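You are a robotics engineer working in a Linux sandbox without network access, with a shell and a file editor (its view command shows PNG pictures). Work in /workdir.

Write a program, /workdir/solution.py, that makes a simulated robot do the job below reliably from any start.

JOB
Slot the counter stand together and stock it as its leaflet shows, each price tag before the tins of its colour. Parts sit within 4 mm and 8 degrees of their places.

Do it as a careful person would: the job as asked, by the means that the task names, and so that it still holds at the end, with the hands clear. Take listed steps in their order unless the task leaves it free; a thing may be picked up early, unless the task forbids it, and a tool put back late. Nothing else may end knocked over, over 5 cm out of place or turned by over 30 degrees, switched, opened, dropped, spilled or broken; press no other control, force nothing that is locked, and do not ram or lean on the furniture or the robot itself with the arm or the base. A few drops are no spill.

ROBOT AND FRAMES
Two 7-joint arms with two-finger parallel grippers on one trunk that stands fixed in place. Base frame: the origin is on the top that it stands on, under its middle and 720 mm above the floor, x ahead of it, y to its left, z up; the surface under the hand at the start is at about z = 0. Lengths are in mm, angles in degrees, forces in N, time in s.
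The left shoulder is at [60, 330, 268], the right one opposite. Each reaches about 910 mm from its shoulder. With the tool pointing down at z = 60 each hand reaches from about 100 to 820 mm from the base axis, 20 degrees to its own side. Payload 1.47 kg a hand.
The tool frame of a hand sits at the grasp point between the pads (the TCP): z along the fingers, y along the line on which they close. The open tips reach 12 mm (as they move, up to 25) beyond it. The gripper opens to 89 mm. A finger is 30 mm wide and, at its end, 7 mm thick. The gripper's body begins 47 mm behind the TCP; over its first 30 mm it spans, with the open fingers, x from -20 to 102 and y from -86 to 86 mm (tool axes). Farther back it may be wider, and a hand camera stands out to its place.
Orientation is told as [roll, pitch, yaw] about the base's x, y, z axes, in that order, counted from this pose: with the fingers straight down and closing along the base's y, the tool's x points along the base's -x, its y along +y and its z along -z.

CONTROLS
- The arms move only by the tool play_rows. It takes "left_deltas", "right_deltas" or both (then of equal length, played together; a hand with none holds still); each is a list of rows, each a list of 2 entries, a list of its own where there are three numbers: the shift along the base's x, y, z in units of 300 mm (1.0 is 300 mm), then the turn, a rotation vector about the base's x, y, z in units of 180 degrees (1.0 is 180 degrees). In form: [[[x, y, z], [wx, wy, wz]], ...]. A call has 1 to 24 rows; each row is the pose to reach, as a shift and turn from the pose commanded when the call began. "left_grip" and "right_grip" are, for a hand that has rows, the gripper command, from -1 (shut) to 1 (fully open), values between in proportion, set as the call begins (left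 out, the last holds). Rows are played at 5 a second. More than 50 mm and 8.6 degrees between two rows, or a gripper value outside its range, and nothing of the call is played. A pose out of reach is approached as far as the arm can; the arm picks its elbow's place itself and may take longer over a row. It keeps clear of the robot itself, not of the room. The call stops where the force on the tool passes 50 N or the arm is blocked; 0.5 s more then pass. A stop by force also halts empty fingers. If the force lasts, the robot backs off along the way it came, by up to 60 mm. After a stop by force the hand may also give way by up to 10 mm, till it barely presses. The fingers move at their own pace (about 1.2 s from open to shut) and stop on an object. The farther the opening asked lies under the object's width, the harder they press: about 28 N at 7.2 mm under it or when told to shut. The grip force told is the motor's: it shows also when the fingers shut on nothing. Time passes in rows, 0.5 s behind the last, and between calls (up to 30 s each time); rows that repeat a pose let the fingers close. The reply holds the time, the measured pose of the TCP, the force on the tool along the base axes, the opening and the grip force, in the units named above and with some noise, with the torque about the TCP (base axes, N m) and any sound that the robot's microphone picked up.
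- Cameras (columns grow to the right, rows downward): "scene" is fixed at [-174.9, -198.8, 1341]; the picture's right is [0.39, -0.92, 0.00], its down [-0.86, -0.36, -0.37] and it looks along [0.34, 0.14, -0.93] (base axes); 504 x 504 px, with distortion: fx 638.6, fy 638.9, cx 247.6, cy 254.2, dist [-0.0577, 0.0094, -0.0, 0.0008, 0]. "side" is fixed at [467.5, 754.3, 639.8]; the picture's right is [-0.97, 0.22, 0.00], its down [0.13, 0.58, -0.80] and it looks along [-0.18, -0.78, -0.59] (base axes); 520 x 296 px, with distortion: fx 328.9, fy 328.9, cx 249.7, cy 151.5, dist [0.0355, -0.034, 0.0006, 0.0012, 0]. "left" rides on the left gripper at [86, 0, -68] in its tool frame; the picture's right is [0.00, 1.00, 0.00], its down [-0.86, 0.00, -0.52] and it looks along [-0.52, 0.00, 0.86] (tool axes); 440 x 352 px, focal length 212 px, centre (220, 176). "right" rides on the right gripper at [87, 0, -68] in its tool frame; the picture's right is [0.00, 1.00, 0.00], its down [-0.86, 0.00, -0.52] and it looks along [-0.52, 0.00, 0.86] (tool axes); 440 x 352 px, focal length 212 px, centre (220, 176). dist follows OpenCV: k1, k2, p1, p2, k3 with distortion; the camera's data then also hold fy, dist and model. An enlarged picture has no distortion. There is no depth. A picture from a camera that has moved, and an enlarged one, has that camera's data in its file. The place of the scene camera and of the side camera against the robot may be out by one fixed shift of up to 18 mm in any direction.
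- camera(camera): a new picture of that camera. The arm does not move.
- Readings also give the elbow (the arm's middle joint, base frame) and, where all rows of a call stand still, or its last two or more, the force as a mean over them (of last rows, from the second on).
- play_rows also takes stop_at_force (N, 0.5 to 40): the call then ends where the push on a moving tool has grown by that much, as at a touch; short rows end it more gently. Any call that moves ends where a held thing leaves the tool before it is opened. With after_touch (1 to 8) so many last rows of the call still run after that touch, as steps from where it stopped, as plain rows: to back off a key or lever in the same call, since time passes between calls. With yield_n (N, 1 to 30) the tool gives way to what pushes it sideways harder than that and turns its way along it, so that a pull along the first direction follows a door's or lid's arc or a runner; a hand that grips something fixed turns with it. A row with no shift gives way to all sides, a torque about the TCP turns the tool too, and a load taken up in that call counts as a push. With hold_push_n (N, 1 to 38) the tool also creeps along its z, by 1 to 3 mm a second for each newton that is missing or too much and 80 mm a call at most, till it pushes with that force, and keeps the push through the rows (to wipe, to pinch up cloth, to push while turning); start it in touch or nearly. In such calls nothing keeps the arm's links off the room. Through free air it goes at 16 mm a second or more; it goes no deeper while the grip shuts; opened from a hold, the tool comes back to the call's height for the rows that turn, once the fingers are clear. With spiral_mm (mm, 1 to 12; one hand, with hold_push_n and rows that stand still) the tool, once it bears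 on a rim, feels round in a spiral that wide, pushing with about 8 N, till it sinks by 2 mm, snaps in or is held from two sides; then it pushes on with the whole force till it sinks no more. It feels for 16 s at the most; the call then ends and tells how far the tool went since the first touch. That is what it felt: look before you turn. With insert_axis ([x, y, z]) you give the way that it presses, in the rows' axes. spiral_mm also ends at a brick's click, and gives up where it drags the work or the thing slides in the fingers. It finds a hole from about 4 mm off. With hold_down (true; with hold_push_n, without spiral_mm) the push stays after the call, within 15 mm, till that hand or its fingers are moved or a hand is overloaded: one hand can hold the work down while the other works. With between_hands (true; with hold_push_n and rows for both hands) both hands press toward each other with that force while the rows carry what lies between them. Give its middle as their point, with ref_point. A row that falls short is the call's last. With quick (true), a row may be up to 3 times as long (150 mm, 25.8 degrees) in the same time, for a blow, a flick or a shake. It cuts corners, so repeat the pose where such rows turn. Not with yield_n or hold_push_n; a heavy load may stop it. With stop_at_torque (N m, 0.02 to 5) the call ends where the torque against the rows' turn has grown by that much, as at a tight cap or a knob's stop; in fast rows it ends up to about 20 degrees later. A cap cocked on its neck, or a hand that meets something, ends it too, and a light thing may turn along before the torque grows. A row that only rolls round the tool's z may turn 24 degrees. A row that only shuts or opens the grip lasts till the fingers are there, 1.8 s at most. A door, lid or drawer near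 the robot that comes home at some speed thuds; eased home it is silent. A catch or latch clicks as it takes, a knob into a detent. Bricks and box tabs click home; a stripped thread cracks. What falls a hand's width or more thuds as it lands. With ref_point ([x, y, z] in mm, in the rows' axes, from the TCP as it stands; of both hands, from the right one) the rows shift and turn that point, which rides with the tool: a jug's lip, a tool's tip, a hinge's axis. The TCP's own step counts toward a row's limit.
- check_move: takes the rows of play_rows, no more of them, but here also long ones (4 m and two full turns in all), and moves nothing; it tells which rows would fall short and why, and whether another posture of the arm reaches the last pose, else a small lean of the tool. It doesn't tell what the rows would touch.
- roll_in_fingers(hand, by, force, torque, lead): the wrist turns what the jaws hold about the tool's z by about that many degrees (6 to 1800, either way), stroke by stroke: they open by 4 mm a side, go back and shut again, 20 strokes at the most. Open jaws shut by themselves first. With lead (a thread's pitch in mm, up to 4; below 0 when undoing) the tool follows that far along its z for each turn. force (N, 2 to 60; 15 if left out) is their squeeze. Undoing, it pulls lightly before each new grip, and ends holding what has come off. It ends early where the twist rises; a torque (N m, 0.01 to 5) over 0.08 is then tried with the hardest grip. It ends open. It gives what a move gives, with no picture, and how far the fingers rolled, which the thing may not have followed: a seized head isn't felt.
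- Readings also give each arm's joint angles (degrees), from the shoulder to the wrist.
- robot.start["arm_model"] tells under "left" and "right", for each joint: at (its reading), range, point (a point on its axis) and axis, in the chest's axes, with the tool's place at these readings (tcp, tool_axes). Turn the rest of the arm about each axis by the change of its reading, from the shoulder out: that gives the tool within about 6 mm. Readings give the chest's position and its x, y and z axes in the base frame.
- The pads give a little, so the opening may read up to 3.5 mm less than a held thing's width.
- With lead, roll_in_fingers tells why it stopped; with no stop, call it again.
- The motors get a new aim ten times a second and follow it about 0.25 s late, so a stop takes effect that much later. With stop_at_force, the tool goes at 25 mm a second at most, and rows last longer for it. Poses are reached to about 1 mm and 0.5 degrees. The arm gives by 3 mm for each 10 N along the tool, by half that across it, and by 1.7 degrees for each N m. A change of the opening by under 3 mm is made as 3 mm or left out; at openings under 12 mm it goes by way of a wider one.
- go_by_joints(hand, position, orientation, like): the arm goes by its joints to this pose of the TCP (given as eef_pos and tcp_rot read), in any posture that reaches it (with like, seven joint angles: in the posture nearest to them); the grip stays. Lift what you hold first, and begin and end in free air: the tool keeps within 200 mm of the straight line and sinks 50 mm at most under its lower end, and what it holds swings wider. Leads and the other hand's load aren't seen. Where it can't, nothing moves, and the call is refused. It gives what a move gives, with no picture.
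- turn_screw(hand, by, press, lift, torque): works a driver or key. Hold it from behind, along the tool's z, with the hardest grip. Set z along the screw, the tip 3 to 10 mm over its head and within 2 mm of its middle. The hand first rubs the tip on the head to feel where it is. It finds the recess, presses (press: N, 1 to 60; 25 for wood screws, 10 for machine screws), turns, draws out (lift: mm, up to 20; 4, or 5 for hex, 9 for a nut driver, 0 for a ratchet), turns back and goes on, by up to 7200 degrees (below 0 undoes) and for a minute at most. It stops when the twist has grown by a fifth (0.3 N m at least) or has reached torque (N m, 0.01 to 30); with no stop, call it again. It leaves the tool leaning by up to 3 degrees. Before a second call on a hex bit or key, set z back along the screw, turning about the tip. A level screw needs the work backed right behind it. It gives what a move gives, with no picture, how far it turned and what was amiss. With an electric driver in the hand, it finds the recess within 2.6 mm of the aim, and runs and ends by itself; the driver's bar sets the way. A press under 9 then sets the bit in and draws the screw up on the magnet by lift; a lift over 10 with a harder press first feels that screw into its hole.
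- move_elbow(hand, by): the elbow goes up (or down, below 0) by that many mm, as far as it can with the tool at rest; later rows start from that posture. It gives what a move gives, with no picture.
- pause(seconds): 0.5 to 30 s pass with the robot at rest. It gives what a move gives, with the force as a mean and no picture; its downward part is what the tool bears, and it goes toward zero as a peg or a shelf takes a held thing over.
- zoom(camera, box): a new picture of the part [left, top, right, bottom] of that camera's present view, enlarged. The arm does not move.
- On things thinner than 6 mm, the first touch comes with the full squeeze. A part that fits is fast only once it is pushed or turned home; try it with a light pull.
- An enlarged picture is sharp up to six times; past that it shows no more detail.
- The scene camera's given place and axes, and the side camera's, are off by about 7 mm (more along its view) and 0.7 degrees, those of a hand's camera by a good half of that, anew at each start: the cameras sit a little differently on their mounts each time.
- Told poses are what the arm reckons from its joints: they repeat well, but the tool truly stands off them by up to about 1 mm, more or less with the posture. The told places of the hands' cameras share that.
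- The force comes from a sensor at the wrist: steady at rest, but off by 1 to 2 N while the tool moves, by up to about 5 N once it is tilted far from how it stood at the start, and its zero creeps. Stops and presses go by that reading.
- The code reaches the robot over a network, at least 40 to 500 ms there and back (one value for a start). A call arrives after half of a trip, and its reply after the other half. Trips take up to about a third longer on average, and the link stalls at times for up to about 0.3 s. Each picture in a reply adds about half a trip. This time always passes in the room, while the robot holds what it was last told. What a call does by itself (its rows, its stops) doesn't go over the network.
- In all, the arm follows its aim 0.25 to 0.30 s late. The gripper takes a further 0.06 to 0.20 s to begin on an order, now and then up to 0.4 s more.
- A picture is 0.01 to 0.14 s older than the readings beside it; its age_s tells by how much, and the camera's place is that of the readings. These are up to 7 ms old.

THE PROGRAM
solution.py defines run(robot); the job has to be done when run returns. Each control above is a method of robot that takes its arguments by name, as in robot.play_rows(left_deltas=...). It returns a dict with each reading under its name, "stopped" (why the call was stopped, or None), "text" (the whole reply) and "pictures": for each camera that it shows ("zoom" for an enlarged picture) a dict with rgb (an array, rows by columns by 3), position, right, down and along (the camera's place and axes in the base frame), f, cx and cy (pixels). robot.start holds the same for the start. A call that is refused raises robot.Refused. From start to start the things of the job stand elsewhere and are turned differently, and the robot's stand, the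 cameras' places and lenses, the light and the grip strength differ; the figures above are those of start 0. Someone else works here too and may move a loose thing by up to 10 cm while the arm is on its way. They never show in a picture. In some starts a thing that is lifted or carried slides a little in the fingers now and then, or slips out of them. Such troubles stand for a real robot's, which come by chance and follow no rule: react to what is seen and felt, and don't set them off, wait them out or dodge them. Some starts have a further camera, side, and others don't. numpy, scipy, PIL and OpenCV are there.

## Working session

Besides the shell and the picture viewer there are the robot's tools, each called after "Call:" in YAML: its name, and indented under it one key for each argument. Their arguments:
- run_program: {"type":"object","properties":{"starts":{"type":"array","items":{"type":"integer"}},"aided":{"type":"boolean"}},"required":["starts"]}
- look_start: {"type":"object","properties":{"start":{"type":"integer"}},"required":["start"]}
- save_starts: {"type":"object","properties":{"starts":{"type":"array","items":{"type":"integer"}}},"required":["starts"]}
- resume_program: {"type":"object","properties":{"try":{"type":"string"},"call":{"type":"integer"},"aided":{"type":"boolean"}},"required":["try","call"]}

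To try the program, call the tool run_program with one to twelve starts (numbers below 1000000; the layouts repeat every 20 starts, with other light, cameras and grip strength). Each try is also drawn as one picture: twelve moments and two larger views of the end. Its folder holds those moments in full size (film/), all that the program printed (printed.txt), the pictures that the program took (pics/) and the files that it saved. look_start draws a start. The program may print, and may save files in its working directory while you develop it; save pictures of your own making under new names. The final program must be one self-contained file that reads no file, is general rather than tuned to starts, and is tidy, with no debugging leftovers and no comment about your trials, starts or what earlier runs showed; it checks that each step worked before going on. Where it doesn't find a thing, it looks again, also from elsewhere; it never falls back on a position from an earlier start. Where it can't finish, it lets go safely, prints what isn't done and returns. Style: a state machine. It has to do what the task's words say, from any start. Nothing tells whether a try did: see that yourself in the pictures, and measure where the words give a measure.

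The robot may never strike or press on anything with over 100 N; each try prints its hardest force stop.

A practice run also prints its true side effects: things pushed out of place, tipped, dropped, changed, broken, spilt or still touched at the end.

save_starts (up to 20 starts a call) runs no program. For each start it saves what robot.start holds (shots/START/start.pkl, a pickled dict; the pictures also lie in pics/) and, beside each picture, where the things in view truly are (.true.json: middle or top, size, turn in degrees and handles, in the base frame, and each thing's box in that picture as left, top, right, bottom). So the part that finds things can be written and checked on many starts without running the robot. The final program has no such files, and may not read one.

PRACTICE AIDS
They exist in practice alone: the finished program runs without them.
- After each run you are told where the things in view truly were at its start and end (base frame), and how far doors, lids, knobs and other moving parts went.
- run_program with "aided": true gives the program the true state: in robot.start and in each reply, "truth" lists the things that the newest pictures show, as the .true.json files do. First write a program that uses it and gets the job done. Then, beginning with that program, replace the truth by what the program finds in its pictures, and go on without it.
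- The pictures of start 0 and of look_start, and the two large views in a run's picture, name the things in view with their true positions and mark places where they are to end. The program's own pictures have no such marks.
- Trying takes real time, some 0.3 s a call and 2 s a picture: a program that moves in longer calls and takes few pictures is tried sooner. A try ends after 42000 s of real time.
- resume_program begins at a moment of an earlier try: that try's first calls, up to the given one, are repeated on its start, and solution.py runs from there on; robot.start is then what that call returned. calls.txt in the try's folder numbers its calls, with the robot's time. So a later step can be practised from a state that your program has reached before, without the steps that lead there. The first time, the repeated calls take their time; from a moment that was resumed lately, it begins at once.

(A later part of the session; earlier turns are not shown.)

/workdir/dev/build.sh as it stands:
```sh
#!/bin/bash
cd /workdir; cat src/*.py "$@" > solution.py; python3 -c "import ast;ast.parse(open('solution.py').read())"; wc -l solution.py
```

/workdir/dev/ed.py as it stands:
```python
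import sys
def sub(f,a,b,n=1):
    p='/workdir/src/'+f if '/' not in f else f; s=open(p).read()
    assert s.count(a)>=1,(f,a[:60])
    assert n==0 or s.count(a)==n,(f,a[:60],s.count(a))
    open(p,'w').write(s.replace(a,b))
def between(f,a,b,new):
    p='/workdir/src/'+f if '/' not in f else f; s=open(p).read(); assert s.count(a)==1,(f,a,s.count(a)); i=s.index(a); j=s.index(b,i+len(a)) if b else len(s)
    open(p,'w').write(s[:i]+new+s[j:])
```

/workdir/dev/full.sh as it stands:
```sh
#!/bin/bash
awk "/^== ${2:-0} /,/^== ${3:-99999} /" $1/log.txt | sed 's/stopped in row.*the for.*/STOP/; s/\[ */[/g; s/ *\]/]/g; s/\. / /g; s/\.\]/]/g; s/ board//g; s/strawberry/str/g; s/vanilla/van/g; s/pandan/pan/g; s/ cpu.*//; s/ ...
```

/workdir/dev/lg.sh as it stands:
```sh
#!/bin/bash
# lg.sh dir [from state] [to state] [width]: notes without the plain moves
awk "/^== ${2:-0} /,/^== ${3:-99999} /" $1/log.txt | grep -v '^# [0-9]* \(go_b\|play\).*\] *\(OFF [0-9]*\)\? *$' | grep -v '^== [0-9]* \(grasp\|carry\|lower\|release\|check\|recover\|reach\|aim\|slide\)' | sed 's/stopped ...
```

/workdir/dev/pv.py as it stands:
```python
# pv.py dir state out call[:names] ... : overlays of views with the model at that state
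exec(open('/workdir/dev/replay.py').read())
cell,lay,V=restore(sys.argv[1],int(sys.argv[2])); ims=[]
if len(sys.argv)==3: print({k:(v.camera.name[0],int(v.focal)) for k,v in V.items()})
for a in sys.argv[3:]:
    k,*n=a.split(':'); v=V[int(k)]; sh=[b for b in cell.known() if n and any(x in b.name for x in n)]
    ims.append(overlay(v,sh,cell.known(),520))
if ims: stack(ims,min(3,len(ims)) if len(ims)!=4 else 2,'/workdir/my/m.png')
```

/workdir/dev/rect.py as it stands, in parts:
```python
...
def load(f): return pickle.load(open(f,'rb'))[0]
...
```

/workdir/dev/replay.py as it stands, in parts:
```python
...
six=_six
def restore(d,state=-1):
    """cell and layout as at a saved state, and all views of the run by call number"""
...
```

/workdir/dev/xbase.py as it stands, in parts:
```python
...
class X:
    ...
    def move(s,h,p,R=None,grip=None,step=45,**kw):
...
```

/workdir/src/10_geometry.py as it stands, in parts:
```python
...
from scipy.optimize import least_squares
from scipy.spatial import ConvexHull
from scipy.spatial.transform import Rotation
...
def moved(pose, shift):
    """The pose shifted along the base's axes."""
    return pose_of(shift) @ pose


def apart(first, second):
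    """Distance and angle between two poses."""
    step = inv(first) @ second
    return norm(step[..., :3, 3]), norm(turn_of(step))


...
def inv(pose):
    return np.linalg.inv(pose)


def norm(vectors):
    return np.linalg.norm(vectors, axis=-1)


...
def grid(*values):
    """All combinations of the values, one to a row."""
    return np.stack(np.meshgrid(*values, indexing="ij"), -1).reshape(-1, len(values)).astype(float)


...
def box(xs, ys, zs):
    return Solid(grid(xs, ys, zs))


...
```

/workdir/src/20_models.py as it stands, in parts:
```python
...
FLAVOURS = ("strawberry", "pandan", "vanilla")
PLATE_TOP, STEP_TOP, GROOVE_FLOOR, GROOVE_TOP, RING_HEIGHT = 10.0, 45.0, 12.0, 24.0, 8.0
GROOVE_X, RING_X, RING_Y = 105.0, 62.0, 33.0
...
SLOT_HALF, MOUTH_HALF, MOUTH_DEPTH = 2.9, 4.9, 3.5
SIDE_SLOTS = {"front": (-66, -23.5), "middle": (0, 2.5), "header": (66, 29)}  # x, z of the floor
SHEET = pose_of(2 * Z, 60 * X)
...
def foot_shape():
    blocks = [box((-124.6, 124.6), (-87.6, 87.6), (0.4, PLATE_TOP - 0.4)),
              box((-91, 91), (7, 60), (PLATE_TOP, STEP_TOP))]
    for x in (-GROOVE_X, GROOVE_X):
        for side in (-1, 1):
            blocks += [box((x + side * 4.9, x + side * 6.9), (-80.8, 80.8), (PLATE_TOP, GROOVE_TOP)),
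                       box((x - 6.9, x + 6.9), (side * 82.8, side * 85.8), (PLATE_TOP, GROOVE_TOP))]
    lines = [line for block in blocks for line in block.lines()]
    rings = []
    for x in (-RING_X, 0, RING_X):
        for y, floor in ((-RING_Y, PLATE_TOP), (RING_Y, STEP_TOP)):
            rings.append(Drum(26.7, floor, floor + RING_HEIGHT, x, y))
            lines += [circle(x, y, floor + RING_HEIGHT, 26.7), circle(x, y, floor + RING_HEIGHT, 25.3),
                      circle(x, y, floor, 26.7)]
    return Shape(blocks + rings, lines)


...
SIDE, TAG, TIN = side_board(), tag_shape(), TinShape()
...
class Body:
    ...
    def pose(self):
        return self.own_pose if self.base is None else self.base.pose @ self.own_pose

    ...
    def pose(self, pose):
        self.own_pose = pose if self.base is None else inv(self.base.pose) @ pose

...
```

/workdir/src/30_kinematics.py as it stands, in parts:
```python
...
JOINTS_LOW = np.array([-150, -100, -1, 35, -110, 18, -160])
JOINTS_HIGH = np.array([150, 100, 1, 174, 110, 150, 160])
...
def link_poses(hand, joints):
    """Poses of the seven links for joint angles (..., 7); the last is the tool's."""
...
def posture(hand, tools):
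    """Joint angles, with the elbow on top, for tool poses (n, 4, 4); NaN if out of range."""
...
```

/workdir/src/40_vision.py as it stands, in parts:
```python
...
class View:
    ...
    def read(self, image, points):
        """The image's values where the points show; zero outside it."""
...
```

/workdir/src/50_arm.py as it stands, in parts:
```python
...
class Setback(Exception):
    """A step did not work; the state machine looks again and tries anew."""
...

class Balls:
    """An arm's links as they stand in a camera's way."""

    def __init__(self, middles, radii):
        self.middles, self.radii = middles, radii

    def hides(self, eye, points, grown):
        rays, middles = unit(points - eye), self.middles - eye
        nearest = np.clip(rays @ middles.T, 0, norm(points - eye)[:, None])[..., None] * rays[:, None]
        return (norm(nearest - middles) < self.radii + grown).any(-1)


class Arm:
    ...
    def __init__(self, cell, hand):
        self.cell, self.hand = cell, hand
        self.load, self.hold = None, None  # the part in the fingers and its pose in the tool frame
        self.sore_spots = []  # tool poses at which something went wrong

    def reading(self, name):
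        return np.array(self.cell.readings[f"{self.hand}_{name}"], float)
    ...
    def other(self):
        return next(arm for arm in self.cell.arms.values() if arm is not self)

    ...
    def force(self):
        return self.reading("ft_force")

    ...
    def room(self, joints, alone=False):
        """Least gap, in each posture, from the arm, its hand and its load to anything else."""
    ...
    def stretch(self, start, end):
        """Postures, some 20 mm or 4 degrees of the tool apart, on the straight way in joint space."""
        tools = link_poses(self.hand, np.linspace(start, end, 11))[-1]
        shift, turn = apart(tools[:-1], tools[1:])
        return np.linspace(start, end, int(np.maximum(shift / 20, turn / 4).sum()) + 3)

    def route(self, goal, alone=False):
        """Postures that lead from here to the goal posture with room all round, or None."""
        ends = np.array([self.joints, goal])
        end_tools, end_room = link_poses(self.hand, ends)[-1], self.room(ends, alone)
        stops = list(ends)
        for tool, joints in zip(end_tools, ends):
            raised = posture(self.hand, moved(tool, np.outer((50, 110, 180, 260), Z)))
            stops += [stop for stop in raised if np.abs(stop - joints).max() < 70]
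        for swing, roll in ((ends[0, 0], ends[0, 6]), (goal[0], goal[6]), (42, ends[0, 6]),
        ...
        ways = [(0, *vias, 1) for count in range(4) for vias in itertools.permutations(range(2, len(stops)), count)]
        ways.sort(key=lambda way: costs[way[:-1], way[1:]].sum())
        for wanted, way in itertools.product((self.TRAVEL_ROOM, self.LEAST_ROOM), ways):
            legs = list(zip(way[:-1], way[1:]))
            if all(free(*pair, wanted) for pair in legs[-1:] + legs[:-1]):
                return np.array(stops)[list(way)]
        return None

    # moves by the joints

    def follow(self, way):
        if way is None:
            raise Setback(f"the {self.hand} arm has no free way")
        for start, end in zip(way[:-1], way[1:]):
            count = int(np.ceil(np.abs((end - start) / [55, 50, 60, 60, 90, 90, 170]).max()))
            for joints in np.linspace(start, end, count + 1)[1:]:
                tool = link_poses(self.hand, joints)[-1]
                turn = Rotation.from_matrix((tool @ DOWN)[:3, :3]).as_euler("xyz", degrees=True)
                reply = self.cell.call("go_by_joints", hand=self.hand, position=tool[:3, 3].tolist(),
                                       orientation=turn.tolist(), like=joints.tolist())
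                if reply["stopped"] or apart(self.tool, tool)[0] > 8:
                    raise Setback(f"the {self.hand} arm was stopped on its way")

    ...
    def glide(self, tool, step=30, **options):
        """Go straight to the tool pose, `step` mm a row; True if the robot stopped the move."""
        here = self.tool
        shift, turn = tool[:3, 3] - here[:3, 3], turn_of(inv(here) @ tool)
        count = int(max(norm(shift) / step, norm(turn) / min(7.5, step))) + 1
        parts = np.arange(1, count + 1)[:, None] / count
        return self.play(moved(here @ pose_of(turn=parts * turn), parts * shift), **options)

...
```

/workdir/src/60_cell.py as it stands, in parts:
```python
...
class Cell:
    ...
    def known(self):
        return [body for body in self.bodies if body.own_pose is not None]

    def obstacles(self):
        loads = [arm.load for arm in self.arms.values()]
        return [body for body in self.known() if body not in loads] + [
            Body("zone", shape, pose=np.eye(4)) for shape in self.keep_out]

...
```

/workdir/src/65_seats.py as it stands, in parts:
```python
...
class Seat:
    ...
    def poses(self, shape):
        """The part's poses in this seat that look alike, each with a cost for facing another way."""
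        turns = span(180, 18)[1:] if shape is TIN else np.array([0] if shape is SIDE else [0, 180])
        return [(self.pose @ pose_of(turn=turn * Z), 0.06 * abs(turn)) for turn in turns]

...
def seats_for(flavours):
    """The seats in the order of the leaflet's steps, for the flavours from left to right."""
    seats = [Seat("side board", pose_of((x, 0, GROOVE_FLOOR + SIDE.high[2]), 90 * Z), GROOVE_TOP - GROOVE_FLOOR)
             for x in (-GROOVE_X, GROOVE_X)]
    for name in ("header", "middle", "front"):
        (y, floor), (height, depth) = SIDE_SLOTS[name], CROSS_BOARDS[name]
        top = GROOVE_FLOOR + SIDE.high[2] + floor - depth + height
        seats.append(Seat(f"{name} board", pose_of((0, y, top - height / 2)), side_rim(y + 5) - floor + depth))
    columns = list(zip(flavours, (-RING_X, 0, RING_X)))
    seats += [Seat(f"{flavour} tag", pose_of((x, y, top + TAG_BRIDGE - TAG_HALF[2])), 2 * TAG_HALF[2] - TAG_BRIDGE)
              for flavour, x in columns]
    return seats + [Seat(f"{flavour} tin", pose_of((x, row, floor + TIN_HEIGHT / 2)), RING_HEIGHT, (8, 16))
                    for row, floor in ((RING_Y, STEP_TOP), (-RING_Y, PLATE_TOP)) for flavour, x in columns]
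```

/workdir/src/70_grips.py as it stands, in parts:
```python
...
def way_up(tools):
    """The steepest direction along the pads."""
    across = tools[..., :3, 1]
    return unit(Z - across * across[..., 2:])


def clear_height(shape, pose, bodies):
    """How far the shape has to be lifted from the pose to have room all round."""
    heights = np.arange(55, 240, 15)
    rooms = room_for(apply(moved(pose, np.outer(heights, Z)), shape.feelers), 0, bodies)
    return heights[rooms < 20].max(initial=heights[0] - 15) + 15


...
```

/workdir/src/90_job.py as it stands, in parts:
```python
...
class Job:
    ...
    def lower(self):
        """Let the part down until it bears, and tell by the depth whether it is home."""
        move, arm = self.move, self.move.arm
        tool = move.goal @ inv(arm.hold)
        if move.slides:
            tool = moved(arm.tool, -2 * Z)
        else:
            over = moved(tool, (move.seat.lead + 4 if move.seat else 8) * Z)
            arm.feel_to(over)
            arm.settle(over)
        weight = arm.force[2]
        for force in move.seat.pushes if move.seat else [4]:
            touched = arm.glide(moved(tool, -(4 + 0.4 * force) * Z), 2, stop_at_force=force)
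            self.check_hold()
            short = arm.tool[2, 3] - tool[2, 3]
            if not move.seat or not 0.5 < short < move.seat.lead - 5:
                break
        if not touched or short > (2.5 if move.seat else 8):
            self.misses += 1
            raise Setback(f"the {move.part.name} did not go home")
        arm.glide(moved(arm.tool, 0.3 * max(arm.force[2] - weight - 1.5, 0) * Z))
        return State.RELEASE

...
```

View /workdir/my/m.png

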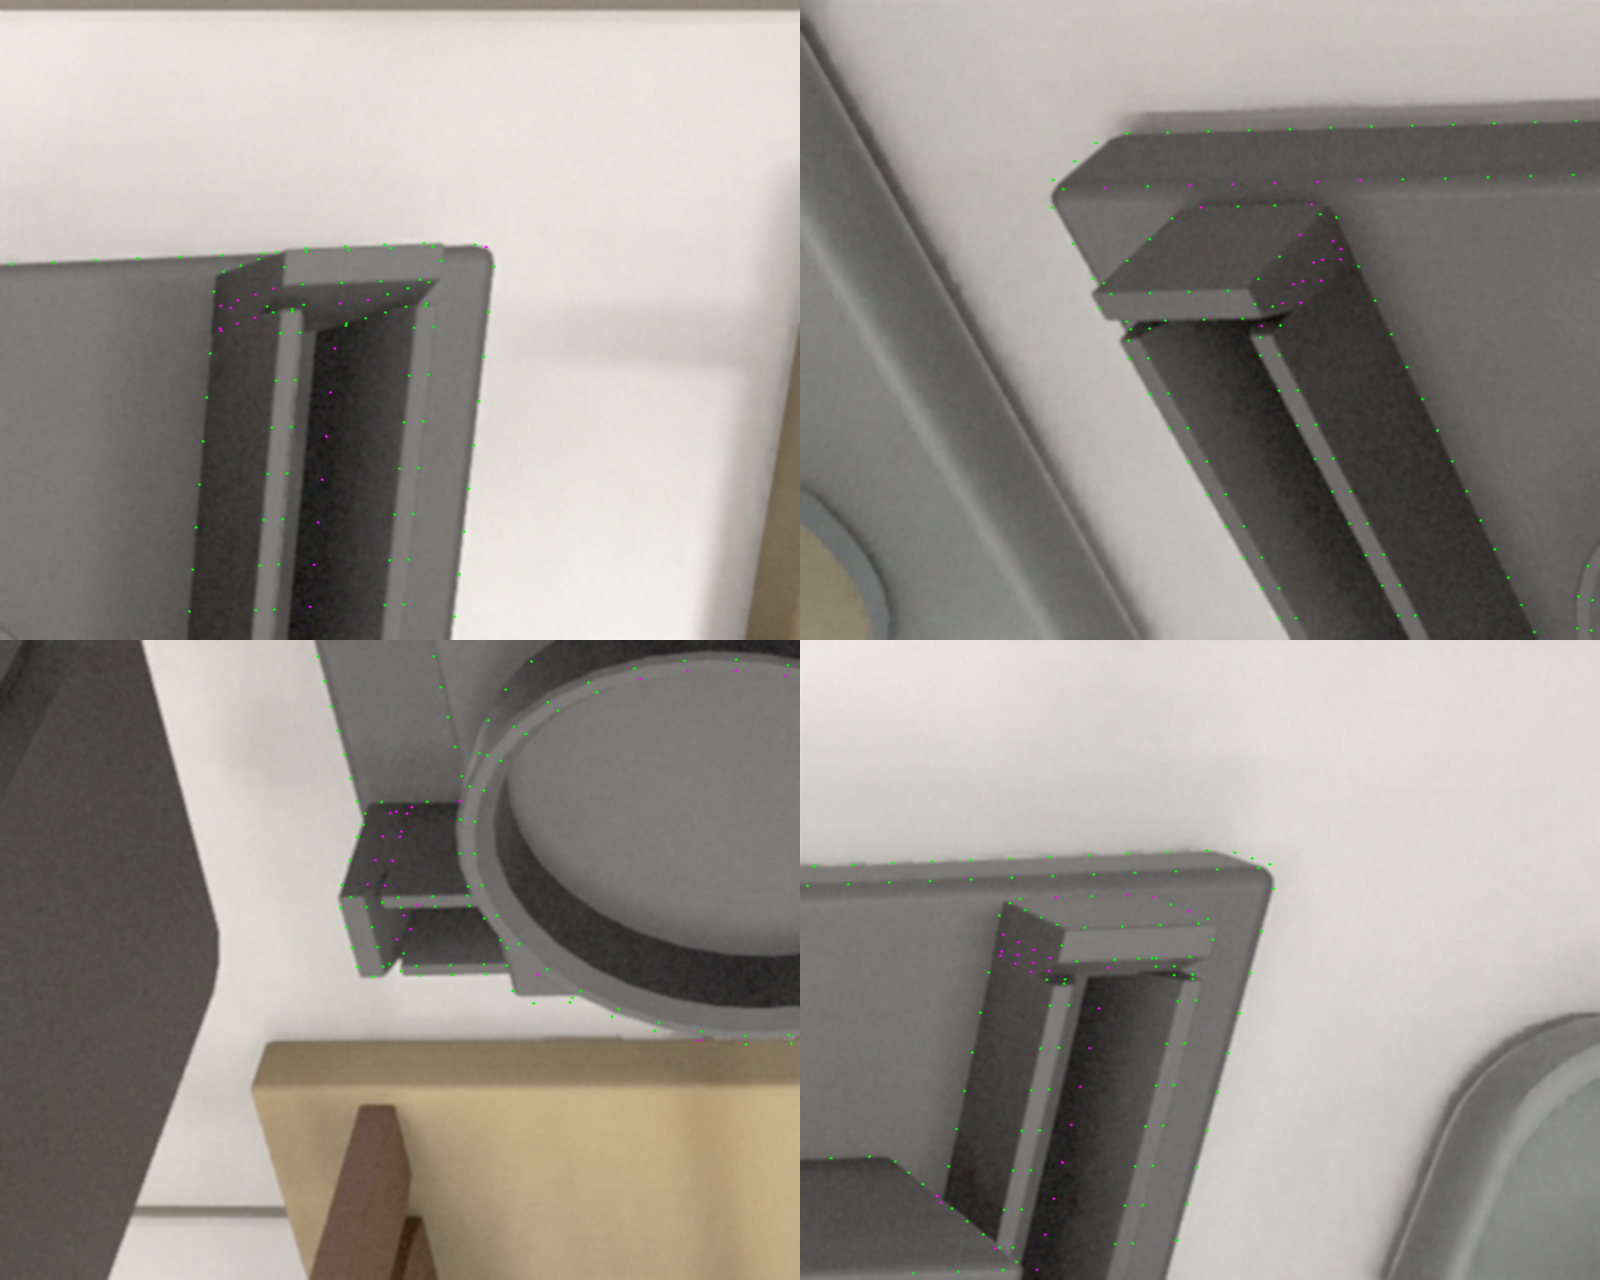

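```bash
cd /workdir && cat > /tmp/e1.py <<'EOF'
exec(open('/workdir/dev/ed.py').read())
sub('20_models.py','PLATE_TOP, STEP_TOP, GROOVE_FLOOR, GROOVE_TOP, RING_HEIGHT = 10.0, 45.0, 12.0, 24.0, 8.0','PLATE_TOP, STEP_TOP, GROOVE_TOP, RING_HEIGHT = 12.0, 45.0, 26.0, 8.0')
sub('20_models.py','''    blocks = [box((-124.6, 124.6), (-87.6, 87.6), (0.4, PLATE_TOP - 0.4)),
              box((-91, 91), (7, 60), (PLATE_TOP, STEP_TOP))]''','''    blocks = [box((-124.8, 124.8), (-87.8, 87.8), (0.7, PLATE_TOP - 0.7)),
              box((-91.8, 91.8), (6.7, 60.6), (PLATE_TOP, STEP_TOP))]''')
sub('20_models.py','"middle": (0, 2.5)','"middle": (0, 3.5)')
sub('65_seats.py','GROOVE_FLOOR','PLATE_TOP',0)
EOF
python3 /tmp/e1.py; grep -n GROOVE_FLOOR src/*.py dev/*.py; dev/full.sh runs/014_start0 82 86 170; dev/full.sh runs/014_start23 49 54 170
```

```text
== 82 lower t 638.20 str tin
# 349 play r t 640.80 [280.2 -494.6 107.2] [0 0 54.3] F [-0.1 0.2 -0.5] gap 44.80 [-37 -28 0 165 0 43 89] 
# 350 play r t 643.00 [279.7 -495.3 97.3] [0 0 53.8] F [-0.4 0.4 0.2] gap 44.80 [-37 -26 0 166 0 40 89] STOP
# 351 play r t 643.90 [279.7 -495.3 97.3] [0 0 53.8] F [-0.3 0.4 0.2] gap 44.80 [-37 -26 0 166 0 40 89] 
depth -2.63
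== 83 release t 643.90 str tin
# 352 play r t 644.90 [279.7 -495.3 97.2] [0.1 0 53.8] F [-0.3 0.3 0] gap 48.30 [-37 -26 0 166 0 40 89] 
# 353 play r t 646.70 [279.6 -495.2 142.6] [0 0 53.8] F [-0.1 0.2 -0.3] gap 48.30 [-37 -34 0 162 0 52 89] 
== 84 check t 646.70 str tin
 confirm str tin 0.67 [-1.4 0.9 -0.3 0.4 0.7 0] [97 83 123]
== 85 choose t 646.70 
MOVE van tag left cost 36 [217.6 -271.6 25 -1.4 -0.1 -90.2] -> van tag grip [-2 0 19.1 0 -10 0]
== 86 reach t 646.70 van tag
== 49 check t 483.00 front
 gauge front 0.60 [0.9 -0.1 -0.7 -0.4 -0.2 0.1] [98 58 93]
sits front True [1.1 0.1 -1.8 -0.2 -0.7 0.2]
== 50 choose t 483.00 
MOVE str tag right cost 57 [219.5 -403.8 24 -0.5 -0.1 -90.5] -> str tag grip [14.6 0 21.4 0 -30 180]
== 51 reach t 483.00 str tag
# 247 play r t 489.00 [310.2 -97.2 120] [0.2 0.3 11.7] F [0 -0.4 -0.5] gap 16.00 [43 -15 0 152 0 43 -149] 
# 248 go_b r t 495.50 [254 -148.2 408.2] [0 0 12.3] F [0 -0.5 -0.1] gap 16.00 [44 -38 0 120 0 98 -149] 
# 249 go_b r t 498.20 [283.2 -311.7 336.8] [-15.1 0.5 -128.8] F [-0.1 -0.7 -0.2] gap 16.00 [-3 -40 -2 132 8 100 -55] 
# 250 go_b r t 500.80 [220.2 -418.3 280.1] [0.7 -29.8 89] F [-0.1 -0.5 -0.3] gap 16.00 [-53 -42 0 144 17 102 37] 
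# 251 go_b r t 502.30 [220.4 -417.7 100] [0.6 -30.1 89.4] F [0.1 -0.4 -0.2] gap 16.00 [-51 -27 1 166 20 67 28] 
 confirm str tag 0.83 [-0.6 -0.6 -0.2 0.4 0 0.1] [100 96 30]
== 52 grasp t 502.30 str tag
# 254 play r t 504.80 [218.5 -419.1 90.3] [-0.2 -29.7 89.7] F [-0.1 -0.5 -0.1] gap 16.00 [-51 -26 0 167 21 64 26] 
# 255 play r t 507.90 [219.3 -417.4 45.7] [0 -30 89.5] F [0 -0.4 0.1] gap 16.00 [-49 -15 0 168 24 53 22] 
# 256 play r t 509.10 [219.5 -417.6 45.8] [-0.1 -30 89.6] F [0.9 -0.5 0] gap 9.50 [-49 -15 0 168 25 53 22] 
# 257 play r t 511.20 [218.4 -417.6 75.2] [0.2 -30.3 89.4] F [-0.5 -0.5 -0.7] gap 9.50 [-50 -22 0 167 22 61 25] 
# 258 play r t 512.20 [219.2 -418.6 100.5] [0 -29.9 89.5] F [0 -0.6 -0.4] gap 9.50 [-51 -28 0 166 20 67 28] 
== 53 carry t 512.20 str tag
!! SETBACK the right arm has no free way
== 54 recover t 512.20 str tag
```

```bash
cd /workdir && cat > /tmp/e2.py <<'EOF'
exec(open('/workdir/dev/ed.py').read())
sub('10_geometry.py','from scipy.spatial import ConvexHull','from scipy.sparse.csgraph import dijkstra\nfrom scipy.spatial import ConvexHull')
between('50_arm.py','    def route(self, goal, alone=False):','    # moves by the joints','''    def stops_between(self, ends, scattered):
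        """The two end postures, then others through which a way between them may lead."""
        stops = [*ends, *self.trail]
        for joints in ends:
            raised = posture(self.hand, moved(link_poses(self.hand, joints)[-1], np.outer((50, 110, 180, 260), Z)))
            stops += [stop for stop in raised if np.abs(stop - joints).max() < 70]
        for swing, roll in (*ends[:, ::6], *grid([42], np.linspace(*ends[:, 6], 3))):
            stops += [(swing, -38, 0, 120, 0, 98, roll), (swing, -12, 0, 92, 0, 100, roll)]
        more = self.chance.choice(stops, scattered) + self.chance.normal(0, (18, 12, 0, 14, 20, 20, 35), (scattered, 7))
        more = more[((more > JOINTS_LOW) & (more < JOINTS_HIGH)).all(-1)]
        return np.vstack([stops, more])

    def route(self, goal, alone=False):
        """Postures that lead from here to the goal posture with room all round, or None."""
        ends = np.array([self.joints, goal])
        end_tools, end_room = link_poses(self.hand, ends)[-1], self.room(ends, alone)

        def roomy(joints, wanted):
            """Whether each posture has the wanted room, or near an end about as much as there is."""
            shift, turn = (values.reshape(2, -1) for values in apart(
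                np.repeat(end_tools, len(joints), 0), np.tile(link_poses(self.hand, joints)[-1], (2, 1, 1))))
            need = np.minimum(0.7 * end_room, end_room - 2)[:, None] + 0.003 * wanted * (shift + 2 * turn)
            return self.room(joints, alone) >= np.minimum(need.min(0), wanted)

        def free(start, end, wanted):
            joints = self.stretch(start, end)
            return all(roomy(joints[first::3], wanted).all() for first in (1, 2, 0))

        for wanted, scattered in ((self.TRAVEL_ROOM, 0), (self.TRAVEL_ROOM, 60), (self.LEAST_ROOM, 90)):
            stops = self.stops_between(ends, scattered)
            stops = np.vstack([ends, stops[2:][roomy(stops[2:], wanted)]])
            costs = np.abs((stops[:, None] - stops) * [1.6, 1.4, 1, 1.4, 1, 1, 1])
            costs = costs.max(-1) + 0.2 * costs.sum(-1) + 15 + 0.004 * bool(scattered) * costs.max(-1) ** 2
            if self.load is not None:
                costs += 0.3 * link_poses(self.hand, stops)[-1][:, 2, 3]
            way = cheapest_way(costs, lambda first, second: free(stops[first], stops[second], wanted))
            if way:
                return stops[way]
        return None

''')
sub('50_arm.py','''class Balls:''','''def cheapest_way(costs, free, most_trials=150):
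    """The stops from 0 to 1 on the cheapest way whose legs are all free, or None."""
    free = lru_cache(maxsize=None)(free)
    for _ in range(most_trials):
        before, way = dijkstra(costs, indices=0, return_predecessors=True)[1], [1]
        while way[0] > 0:
            way.insert(0, before[way[0]])
        if way[0] < 0:
            break
        legs = list(zip(way[:-1], way[1:]))
        blocked = next((leg for leg in legs[-1:] + legs if not free(*leg)), None)
        if blocked is None:
            return way
        costs[blocked] = np.inf
    return None


class Balls:''')
sub('50_arm.py','''        self.sore_spots = []  # tool poses at which something went wrong
''','''        self.sore_spots = []  # tool poses at which something went wrong
        self.trail, self.chance = [], np.random.default_rng(0)  # the postures by which the arm last came
''')
sub('50_arm.py','''            raise Setback(f"the {self.hand} arm has no free way")
''','''            raise Setback(f"the {self.hand} arm has no free way")
        self.trail = way
''')
EOF
python3 /tmp/e2.py; cat > /tmp/r1.py <<'EOF'
exec(open('/workdir/dev/replay.py').read())
cell,lay,V=restore('runs/014_start23',53)
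arm=cell.arms['right']; tag=lay.tags[0]; arm.load=tag; arm.hold=inv(arm.tool)@tag.pose
import re
print([ (b.name,six(b.pose).round()) for b in cell.known()[:7]])
fl=re.findall(r"plan view (\[.*?\])",open('runs/014_start23/log.txt').read())[-1]
seat=[s for s in seats_for(eval(fl)) if s.name==tag.name][0]
for p,c in seat.poses(TAG):
    tool=lay.foot.pose@p@inv(arm.hold)
    h=clear_height(TAG,lay.foot.pose@p,cell.obstacles())
    g=posture('right',moved(tool,np.outer([h],way_up(tool))))[0]
    print(c,h,g.round(),arm.other.joints)
    if np.isnan(g).any(): continue
    print('room',arm.room(np.array([arm.joints,g])),arm.room(np.array([arm.joints,g]),True))
    for alone in (False,True):
        t=time.time(); w=arm.route(g,alone); print(alone,None if w is None else w.round(),time.time()-t)
EOF
python3 /tmp/r1.py
```

```text
[('pole', array([0., 0., 0., 0., 0., 0.])), ('stand foot', array([297., -31.,   0.,  -0.,   0.,  12.])), ('leaflet', array([489., 170.,   0.,   0.,   0., -89.])), ('board rack', array([315., 240.,  -0.,   0.,  -0., -90.])), ('tray', array([ 295., -329.,   -2.,   -0.,   -0.,  -90.])), ('crates', array([ 425., -294.,    0.,    0.,    0.,  -90.])), ('carton', array([ 425., -294.,    0.,    0.,    0.,  -90.]))]
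0.0 55 [ 38.  -2.  -0. 135.  13.  75.  20.] [  71.7  -53.    -0.6  151.9  -10.5   55.  -135.7]
room [26.42 35.28] [26.42 35.28]
False [[-51. -28.  -0. 166.  20.  67.  28.]
 [ 28. -47.   0. 130. -10. 135.  38.]
 [ 38.  -2.  -0. 135.  13.  75.  20.]] 2.6218173503875732
True [[-51. -28.  -0. 166.  20.  67.  28.]
 [-52. -35.  -0. 162.  18.  78.  31.]
 [ 16. -39.   0. 125.  20. 111.  94.]
 [ 38.  -2.  -0. 135.  13.  75.  20.]] 1.4014337062835693
10.799999999999999 55 [nan nan nan nan nan nan nan] [  71.7  -53.    -0.6  151.9  -10.5   55.  -135.7]
```

```bash
cd /workdir && cat > /tmp/e3.py <<'EOF'
exec(open('/workdir/dev/ed.py').read())
sub('90_job.py','''            touched = arm.glide(moved(tool, -(4 + 0.4 * force) * Z), 2, stop_at_force=force)
''','''            stopped = arm.glide(moved(tool, -(5 + 0.45 * force) * Z), 2, stop_at_force=force)
''')
sub('90_job.py','''        if not touched or short > (2.5 if move.seat else 8):''','''        if not (stopped or arm.force[2] > weight + 3) or short > (2.5 if move.seat else 8):''')
EOF
python3 /tmp/e3.py; dev/build.sh dev/hook.py
```

```text
2247 solution.py
```

Call:
run_program:
  starts: [23,4]

```text
start 23: the program ran to its end; ended at 513 s after 298 calls; force stops 0; side effects: none; picture: runs/015_start23/film.png
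truly, at the start (base frame, mm): stand foot middle [295.0, -32.0, 27.0], turned 13.0 degrees; sloping side board middle [315.0, 240.0, 65.0], turned -90.0 degrees; sloping side board middle [359.0, 240.0, 65.0], turned -90.0 degrees; low front board middle [227.0, 240.0, 28.0], turned -90.0 degrees; middle board middle [271.0, 240.0, 32.0], turned -90.0 degrees; header board middle [403.0, 240.0, 86.0], turned -90.0 degrees; strawberry price tag middle [220.0, -406.0, 26.0], turned -90.0 degrees; strawberry wafer tin middle [287.0, -330.0, 52.0], turned -90.0 degrees; strawberry wafer tin middle [362.0, -406.0, 52.0], turned -90.0 degrees; pandan price tag middle [220.0, -254.0, 26.0], turned -90.0 degrees; pandan wafer tin middle [287.0, -406.0, 52.0], turned -90.0 degrees; pandan wafer tin middle [362.0, -254.0, 52.0], turned -90.0 degrees; vanilla price tag middle [295.0, -188.0, 5.0], turned -178.0 degrees; vanilla wafer tin middle [287.0, -254.0, 52.0], turned -90.0 degrees; vanilla wafer tin middle [362.0, -330.0, 52.0], turned -90.0 degrees; counter stand leaflet middle [583.0, 174.0, 133.0], turned -89.0 degrees
truly, at the end (base frame, mm): stand foot middle [296.0, -34.0, 27.0], turned 13.0 degrees; sloping side board middle [192.0, -66.0, 90.0], turned 103.0 degrees; sloping side board middle [414.0, -7.0, 30.0], turned 97.0 degrees; low front board middle [227.0, 240.0, 28.0], turned -90.0 degrees; middle board middle [271.0, 240.0, 32.0], turned -90.0 degrees; header board middle [403.0, 339.0, 86.0], turned -90.0 degrees; strawberry price tag middle [220.0, -406.0, 26.0], turned -90.0 degrees; strawberry wafer tin middle [287.0, -330.0, 52.0], turned -90.0 degrees; strawberry wafer tin middle [362.0, -406.0, 52.0], turned -90.0 degrees; pandan price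 tag middle [220.0, -254.0, 26.0], turned -90.0 degrees; pandan wafer tin middle [287.0, -406.0, 52.0], turned -90.0 degrees; pandan wafer tin middle [362.0, -254.0, 52.0], turned -90.0 degrees; vanilla price tag middle [295.0, -188.0, 5.0], turned -178.0 degrees; vanilla wafer tin middle [287.0, -254.0, 52.0], turned -90.0 degrees; vanilla wafer tin middle [362.0, -330.0, 52.0], turned -90.0 degrees; strawberry wafer multipack middle [501.0, -456.0, 257.0], turned 87.0 degrees
truly, parts that move: cardboard liner flap turns from 0 (shut) to 93 (open) degrees: 93 at the start, 93 to 93 on the way, 93 at the end
Setback: the left arm fell short of its way.
Setback: the header board did not go home.
Setback: the header board did not go home.
Setback: the stand is not where it was.
Setback: the stand is not where it was.
Setback: the stand is not where it was.
Setback: the stand is not where it was.
Setback: the stand is not where it was.
Setback: the stand is not where it was.
Setback: the stand is not where it was.
Setback: the stand is not where it was.
Setback: the stand is not where it was.
Setback: the stand is not where it was.
Setback: the stand is not where it was.
Setback: the stand is not where it was.
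Setback: the stand is not where it was.
Setback: the stand is not where it was.
Setback: the stand is not where it was.
Setback: the stand is not where it was.
Setback: the stand is not where it was.
Setback: the stand is not where it was.
Setback: the stand is not where it was.
Setback: the stand is not where it was.
Setback: the stand is not where it was.
Setback: the stand is not where it was.
Setback: the stand is not where it was.
Setback: the stand is not where it was.
Setback: the stand is not where it was.
Setback: the stand is not where it was.
Setback: the stand is not where it was.
Setback: the stand is not where it was.
Setback: the stand is not where it was.
Setback: the stand is not where it was.
Setback: the stand is not where it was.
Setback: the stand is not where it was.
Setback: the stand is not where it was.
Setback: the stand is not where it was.
Setback: the stand is not where it was.
Setback: the stand is not where it was.
Setback: the stand is not where it was.
Not done: header board, middle board, front board, strawberry tag, pandan tag, vanilla tag, strawberry tin, pandan tin, vanilla tin, strawberry tin, pandan tin, vanilla tin

start 4: the program ran to its end; ended at 1096 s after 575 calls; force stops 0; side effects: none; picture: runs/015_start4/film.png
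truly, at the start (base frame, mm): stand foot middle [244.0, 16.0, 27.0], turned 15.0 degrees; sloping side board middle [315.0, 290.0, 65.0], turned -90.0 degrees; sloping side board middle [359.0, 290.0, 65.0], turned -90.0 degrees; low front board middle [227.0, 290.0, 28.0], turned -90.0 degrees; middle board middle [271.0, 290.0, 32.0], turned -90.0 degrees; header board middle [403.0, 290.0, 86.0], turned -90.0 degrees; strawberry price tag middle [220.0, -356.0, 26.0], turned -90.0 degrees; strawberry wafer tin middle [287.0, -280.0, 52.0], turned -90.0 degrees; strawberry wafer tin middle [362.0, -356.0, 52.0], turned -90.0 degrees; pandan price tag middle [297.0, -137.0, 5.0], turned -154.0 degrees; pandan wafer tin middle [275.0, -370.0, 52.0], turned -101.0 degrees; pandan wafer tin middle [362.0, -204.0, 52.0], turned -90.0 degrees; vanilla price tag middle [220.0, -280.0, 26.0], turned -90.0 degrees; vanilla wafer tin middle [287.0, -204.0, 52.0], turned -90.0 degrees; vanilla wafer tin middle [362.0, -280.0, 52.0], turned -90.0 degrees; strawberry wafer multipack middle [501.0, -406.0, 257.0], turned 87.0 degrees
truly, at the end (base frame, mm): stand foot middle [244.0, 16.0, 27.0], turned 15.0 degrees; sloping side board middle [143.0, -11.0, 69.0], turned 105.0 degrees; sloping side board middle [346.0, 42.0, 69.0], turned 104.0 degrees; low front board middle [261.0, -48.0, 48.0], turned 14.0 degrees; middle board middle [245.0, 16.0, 74.0], turned 15.0 degrees; header board middle [229.0, 80.0, 138.0], turned 15.0 degrees; strawberry price tag middle [201.0, -64.0, 60.0], turned 14.0 degrees; strawberry wafer tin middle [176.0, 33.0, 93.0], turned 13.0 degrees; strawberry wafer tin middle [194.0, -32.0, 60.0], turned -4.0 degrees; pandan price tag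 middle [262.0, -48.0, 60.0], turned -165.0 degrees; pandan wafer tin middle [253.0, -16.0, 60.0], turned -14.0 degrees; pandan wafer tin middle [237.0, 47.0, 93.0], turned 13.0 degrees; vanilla price tag middle [321.0, -33.0, 60.0], turned 14.0 degrees; vanilla wafer tin middle [295.0, 64.0, 93.0], turned 13.0 degrees; vanilla wafer tin middle [312.0, -1.0, 60.0], turned 18.0 degrees; left full carton flap middle [234.0, -705.0, 402.0], turned to 243.0 degrees (shut 0.0, open 190.0)
truly, parts that move: left full carton flap turns from 0 (shut) to 190 (open) degrees: 243 at the start, 243 to 243 on the way, 243 at the end; cardboard liner flap turns from 0 (shut) to 93 (open) degrees: 93 at the start, 93 to 93 on the way, 93 at the end
The stand is built and stocked.
```

```bash
cd /workdir; dev/lg.sh runs/015_start23 3 42 150 | cut -c1-150 | head -90
```

```text
== 3 choose t 145.20 
MOVE side left cost 35 [315.3 239.8 64.9 0.2 0 -89.9] -> side grip [11 0 20.1 0 0 0]
 confirm side 0.60 [0 0 0.1 0.1 0 0] [97 74 41]
 gauge side 0.76 [-1.5 0.1 -0.6 -0.1 0 -0.1] [90 98 58]
 gauge side 0.75 [0.1 0.1 -0.7 -0.2 0.1 -0.1] [91 97 58]
hold err [-1.4 0.1 -0.5 -0.2 0.1 -0.1]
# 113 play l t 206.90 [190.9 -43.7 89.1] [0.1 -0.1 102.8] F [0 0.9 1] gap 4.90 [71 0 0 143 0 37 -6] STOP
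depth -0.51
 gauge side 0.66 [-0.1 0 0.3 0.3 -0.1 0.2] [90 84 83]
sits side True [0 0.2 -0.1 0.2 0 -0.1]
== 11 choose t 214.90 
MOVE header left cost 91 [403.5 239.8 85.5 0.1 0 -90] -> [403.5 348.1 85.4 0.1 0 -90] grip [0 0 64.6 0 0 0]
 confirm header 0.56 [-0.5 -0.3 -0.8 -0.1 -0.2 0.1] [91 69 24]
# 130 play l t 237.80 [404.2 348.3 149.2] [-0.1 0.3 -90] F [0 0 -0.1] gap 4.90 [7 -18 -10 149 -4 49 90] STOP
depth -0.78
 confirm header 0.57 [3.2 0.1 -0.7 0.5 -0.4 -0.1] [97 56 21]
== 18 choose t 243.90 
MOVE side left cost 58 [359.4 239.7 64.8 0.3 0 -89.9] -> side grip [56 0 40.1 0 0 -180]
 confirm side 0.67 [-1.7 -0.4 -0.7 -0.3 0.2 -0.1] [99 72 53]
 gauge side 0.76 [2.9 0.2 -2.1 -0.2 -3.2 -0.1] [91 95 74]
 gauge side 0.77 [0.7 0 -0.5 -0.1 0.9 0.1] [92 96 74]
hold err [2.8 0.2 -2 -0.1 -3.2 -0]
# 163 play l t 289.70 [386.1 47 109.2] [-0.1 -3.3 -77.2] F [0.7 0.7 0.1] gap 5.30 [34 2 6 137 3 39 141] STOP
!! SETBACK the left arm fell short of its way
 gauge side 0.75 [1.2 0 9.3 0.1 3.3 -0.1] [90 97 75]
 gauge side 0.75 [-0.6 -0.1 1 0 -0.5 0] [91 96 75]
hold err [3.6 0.2 7.7 -0.1 0.2 -0.1]
# 173 play l t 306.90 [387.9 40.8 102.3] [-0.4 0.4 -77.5] F [-0.1 1.1 1.4] gap 4.90 [34 5 8 133 -1 42 145] STOP
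depth 0.15
 gauge side 0.69 [-0.1 0.3 0 -0.1 0 0.2] [93 93 91]
sits side True [0 -0.3 0.6 0.2 -0.1 -0.1]
== 30 choose t 315.00 
MOVE header left cost 32 [404.2 345.5 83.9 0.4 -0.1 -90.1] -> header grip [0 0 64.6 0 0 -180]
 confirm header 0.46 [1.7 -0.6 0.2 -0.4 0.2 -0] [98 35 24]
 gauge header 0.62 [-3 0.6 1.3 0.1 -0.1 0] [92 86 67]
 gauge header 0.62 [0.2 0.6 -1.1 0.1 -0.1 0] [92 86 67]
hold err [-3 0.6 1.2 0.1 -0.1 0.1]
# 200 play l t 350.70 [286.6 30 235.5] [-0.2 -0.4 -167.5] F [1.7 0.8 0.5] gap 4.90 [49 -18 3 134 1 64 64] STOP
# 201 play l t 354.00 [289.2 29.8 230] [-0.2 1.1 -167.8] F [1 0.5 -2.5] gap 4.90 [49 -18 4 135 0 63 65] STOP
!! SETBACK the header did not go home
 gauge header 0.59 [-3.7 -0.1 5.5 0.2 3.4 -0.1] [88 85 68]
 gauge header 0.60 [-0.1 -0.2 0.4 0.2 -0.6 -0.1] [87 85 68]
hold err [-6.7 0.4 6.6 0.3 3.2 -0]
# 210 play l t 369.70 [284.8 31.4 216.7] [0.4 3.6 -167.4] F [0.3 0 0.1] gap 4.90 [50 -19 4 139 -2 59 68] STOP
# 211 play l t 372.40 [285.3 31.2 216.2] [0.3 3.2 -167.3] F [2.6 1 -1.8] gap 4.90 [50 -19 5 138 -2 59 67] STOP
!! SETBACK the header did not go home
```

```bash
cd /workdir && dev/full.sh runs/015_start23 23 25 150; dev/full.sh runs/015_start23 34 44 150; python3 dev/pv.py runs/015_start23 35 | tail -c 600
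```

```text
== 23 lower t 282.30 side
# 160 play l t 284.50 [385.6 47.1 127.1] [-0.1 -3.1 -76.9] F [0.1 0.3 -0.6] gap 4.90 [34 0 6 136 3 42 141] 
# 161 play l t 285.40 [385.1 45.1 125.8] [-0.1 -3 -77] F [-0.1 -0.2 -0.8] gap 4.90 [34 0 6 136 3 42 142] 
# 162 play l t 286.20 [386 45.8 126.7] [-0.1 -3.5 -76.9] F [0 0 -1.1] gap 4.90 [34 0 6 136 3 41 141] 
# 163 play l t 289.70 [386.1 47 109.2] [-0.1 -3.3 -77.2] F [0.7 0.7 0.1] gap 5.30 [34 2 6 137 3 39 141] STOP
# 164 play l t 292.30 [387.9 44.5 104.2] [-0.3 -3.2 -77.1] F [-5.6 8.5 27.3] gap 5.30 [34 3 6 137 3 38 141] 
# 165 play l t 293.20 [387.1 44.3 103.8] [0 -3.2 -77.1] F [-0.4 2.2 10.3] gap 5.30 [34 3 6 137 3 38 141] 
!! SETBACK the left arm fell short of its way
== 24 recover t 293.20 side
# 166 play l t 295.60 [384.8 45.3 178.7] [-0.3 -3.1 -76.7] F [0.3 0 -0.9] gap 4.90 [34 -5 7 132 4 51 141] 
== 25 carry t 295.60 side
== 34 aim t 337.00 header
# 193 play l t 338.70 [282.1 30.7 273.7] [-0.1 -0.1 -167.4] F [0 -0.1 -1.2] gap 4.90 [50 -20 3 129 1 71 65] 
# 195 go_b r t 341.60 [419.1 -113.7 460] [-11.4 -25.5 152] F [-0.5 -0.5 0.2] gap 88.90 [18 -2 -3 84 27 107 52] 
 gauge header 0.62 [-3 0.6 1.3 0.1 -0.1 0] [92 86 67]
 gauge header 0.62 [0.2 0.6 -1.1 0.1 -0.1 0] [92 86 67]
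hold err [-3 0.6 1.2 0.1 -0.1 0.1]
== 35 lower t 341.60 header
# 197 play l t 344.10 [285.3 31.8 266] [0.4 0 -167.4] F [0.6 -0.4 -1.2] gap 4.90 [50 -20 2 131 1 69 64] 
# 198 play l t 345.00 [284.6 29.8 265.5] [-0.1 -0.1 -167.4] F [0.5 -0.3 -1.3] gap 4.90 [50 -20 3 130 1 69 65] 
# 199 play l t 345.80 [285.3 31.3 266.2] [-0.1 -0.1 -167.4] F [0.2 -0.4 -1.5] gap 4.90 [50 -20 3 130 1 69 65] 
# 200 play l t 350.70 [286.6 30 235.5] [-0.2 -0.4 -167.5] F [1.7 0.8 0.5] gap 4.90 [49 -18 3 134 1 64 64] STOP
# 201 play l t 354.00 [289.2 29.8 230] [-0.2 1.1 -167.8] F [1 0.5 -2.5] gap 4.90 [49 -18 4 135 0 63 65] STOP
!! SETBACK the header did not go home
== 36 recover t 354.00 header
# 202 play l t 355.90 [289.6 29.9 291.5] [0 1 -167.7] F [0.5 -0.3 -2.1] gap 4.90 [48 -20 4 126 1 73 64] 
== 37 carry t 355.90 header
# 203 go_b l t 356.80 [284.9 30.4 284.7] [0.1 -0.1 -167.7] F [0.3 -0.3 -1.6] gap 4.90 [51 -20 2 128 1 72 65] 
== 38 aim t 356.80 header
# 205 play l t 358.40 [284.6 31.4 272.3] [0.1 -0.1 -167.1] F [0.6 -0.3 -1.6] gap 4.90 [51 -20 2 130 1 70 65] 
 gauge header 0.59 [-3.7 -0.1 5.5 0.2 3.4 -0.1] [88 85 68]
 gauge header 0.60 [-0.1 -0.2 0.4 0.2 -0.6 -0.1] [87 85 68]
hold err [-6.7 0.4 6.6 0.3 3.2 -0]
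== 39 lower t 358.40 header
# 208 play l t 362.80 [285 30.8 259.7] [0.5 3.4 -167.2] F [0.4 -0.2 -1.9] gap 4.90 [51 -21 4 133 -2 66 68] 
# 209 play l t 367.90 [285.2 30.5 220.5] [0.1 3.7 -167.3] F [0.4 1.8 5.9] gap 5.30 [50 -19 4 138 -2 60 68] 
# 210 play l t 369.70 [284.8 31.4 216.7] [0.4 3.6 -167.4] F [0.3 0 0.1] gap 4.90 [50 -19 4 139 -2 59 68] STOP
# 211 play l t 372.40 [285.3 31.2 216.2] [0.3 3.2 -167.3] F [2.6 1 -1.8] gap 4.90 [50 -19 5 138 -2 59 67] STOP
!! SETBACK the header did not go home
== 40 recover t 372.40 header
# 212 play l t 374.80 [284.4 31.6 296.4] [0.3 2.3 -167.2] F [0.4 -0.1 -1.5] gap 4.90 [49 -22 5 127 0 73 66] 
== 41 carry t 374.80 header
# 213 go_b l t 375.80 [284.6 31 279] [0.4 3.1 -167.2] F [0.8 -0.4 -1.3] gap 4.90 [52 -21 2 130 -2 70 68] 
== 42 aim t 375.80 header
 follow stand foot 0.50 [0.2 -0.1 0 0 0 -0.1] [75 85 37]
search stand foot 1 merit 0.51 [297.3 -33.8 0 0 0 12.7] [79.3 85.6 37.4]
!! SETBACK the stand is not where it was
== 43 recover t 375.80 header
# 215 play l t 379.10 [284.8 31.4 298] [0.3 3.1 -167.1] F [0.3 -0.1 -1.6] gap 4.90 [52 -22 2 127 -2 73 68] 
== 44 carry t 379.10 header
12), 219: ('l', 212), 221: ('l', 212), 223: ('l', 212), 225: ('l', 212), 227: ('l', 212), 229: ('l', 212), 231: ('l', 212), 233: ('l', 212), 235: ('l', 212), 237: ('l', 212), 239: ('l', 212), 241: ('l', 212), 243: ('l', 212), 245: ('l', 212), 247: ('l', 212), 249: ('l', 212), 251: ('l', 212), 253: ('l', 212), 255: ('l', 212), 257: ('l', 212), 259: ('l', 212), 261: ('l', 212), 263: ('l', 212), 265: ('l', 212), 267: ('l', 212), 269: ('l', 212), 271: ('l', 212), 273: ('l', 212), 275: ('l', 212), 277: ('l', 212), 279: ('l', 212), 281: ('l', 212), 283: ('l', 212), 285: ('l', 212), 287: ('l', 212)}
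```

```bash
cd /workdir && cat > /tmp/a1.py <<'EOF'
import pickle,numpy as np,glob
np.set_printoptions(precision=2,suppress=True,linewidth=160)
cum={};pairs=[];small=[]
for d in ['runs/015_start4','runs/015_start23','runs/014_start0','runs/014_start23']:
    C=pickle.load(open(d+'/calls.pkl','rb'))
    for h in('left','right'):
        cmd=None;prev=None;pe=None;n=0
        for name,kw,r in C:
            if isinstance(r,str): continue
            p=np.array(r[h+'_eef_pos']) if h+'_eef_pos' in r else prev
            if name=='go_by_joints' and kw['hand']==h: cmd=np.array(kw['position']);n=0;pe=p-cmd; cum.setdefault(0,[]).append(pe)
            elif name=='play_rows' and h+'_deltas' in kw:
                dl=np.array(kw[h+'_deltas'][-1][0])*300
                if r['stopped'] or cmd is None or np.linalg.norm(r[h+'_ft_force'])>3: cmd=None;pe=None
                elif np.linalg.norm(dl)>0.01:
                    cmd=cmd+dl;n+=1;e=p-prev-dl;cum.setdefault(n,[]).append(p-cmd)
                    pairs.append((*pe[:2],*e[:2],np.linalg.norm(dl),n)); pe=e
                    if np.linalg.norm(dl)<3: small.append((*dl,*(p-prev)))
            prev=p
for n in sorted(cum): print(n,len(cum[n]),np.sqrt((np.array(cum[n])**2).mean(0)))
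P=np.array(pairs)
for m in (P[:,5]==1,(P[:,5]>1)&(P[:,4]<3),(P[:,5]>1)&(P[:,4]>3)):
    a,b=P[m,:2].ravel(),P[m,2:4].ravel(); print(m.sum(),'slope',a@b/(a@a),a.std(),b.std())
print(np.array(small)[:16])
C=pickle.load(open('runs/015_start23/calls.pkl','rb')); print(C[197][2]['text'][:300]); print(C[200][2]['text'][:500])
EOF
python3 /tmp/a1.py
```

```text
0 583 [0.37 0.43 0.39]
1 92 [0.31 0.29 0.35]
2 88 [0.33 0.36 0.33]
3 66 [0.31 0.34 0.47]
4 50 [0.34 0.33 0.36]
5 2 [0.45 0.04 0.25]
92 slope -0.8423291522159363 0.36936860113094333 0.42905744399645707
19 slope -0.5884460216901573 0.6299710659631502 0.4894666732346147
187 slope -0.331123643511586 0.39922679910363557 0.40514239937846813
[[ 0.    0.    2.   -0.4  -0.2   1.7 ]
 [ 0.9  -0.24  0.26  1.   -0.5   0.4 ]
 [ 0.66  0.62 -0.11  1.2   0.8  -0.4 ]
 [ 0.17 -0.17  0.27  0.8  -0.5  -0.2 ]
 [-0.66 -0.64  0.07 -0.9  -0.7   0.9 ]
 [-0.98  0.43  0.64 -1.7   0.3   0.8 ]
 [ 0.    0.    2.   -0.3   0.    2.3 ]
 [ 0.03 -1.13 -0.7  -0.5  -2.   -1.3 ]
 [ 0.53  0.87  0.6   0.9   0.7   0.9 ]
 [-0.3  -1.06 -0.33 -0.7  -2.   -0.5 ]
 [ 0.4   0.94  0.17  0.7   1.5   0.7 ]
 [ 0.    0.    2.   -0.3  -0.1   1.3 ]
 [ 0.46  1.14  0.79  0.7   1.8   1.3 ]
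 [ 0.17  0.95 -0.81  0.9   1.5  -1.6 ]
 [-0.73 -0.55  0.79 -1.8  -0.5   1.1 ]
 [ 0.08 -1.19  0.1  -0.2  -1.8  -0.1 ]]
time_s: 344.1
left_eef_pos: [285.3, 31.8, 266.0]
left_tcp_rot: [0.4, 0.0, -167.4]
left_ft_force: [0.6, -0.4, -1.2]
left_ft_torque: [0.05, 0.08, 0.0]
left_finger_gap: 4.9
left_gripper_force: 26.3
left_joint angles: [49.9, -20.1, 2.5, 130.8, 1.1, 68.9, 64.5]
left_elbow: [25.1, 367.9, 561.0]
right_eef_
time_s: 350.7
left_eef_pos: [286.6, 30.0, 235.5]
left_tcp_rot: [-0.2, -0.4, -167.5]
left_ft_force: [1.7, 0.8, 0.5]
left_ft_torque: [0.05, 0.11, -0.03]
left_finger_gap: 4.9
left_gripper_force: 26.8
left_joint angles: [49.4, -18.1, 3.0, 134.0, 1.4, 64.4, 64.1]
left_elbow: [31.0, 358.9, 563.1]
right_eef_pos: [419.5, -113.3, 459.5]
right_tcp_rot: [-11.3, -25.6, 152.1]
right_ft_force: [-0.3, -0.6, 0.2]
right_ft_torque: [0.06, -0.03, -0.04]
right_finger_gap: 88.9
right_gripper_force: 0.1
right_joint a
```

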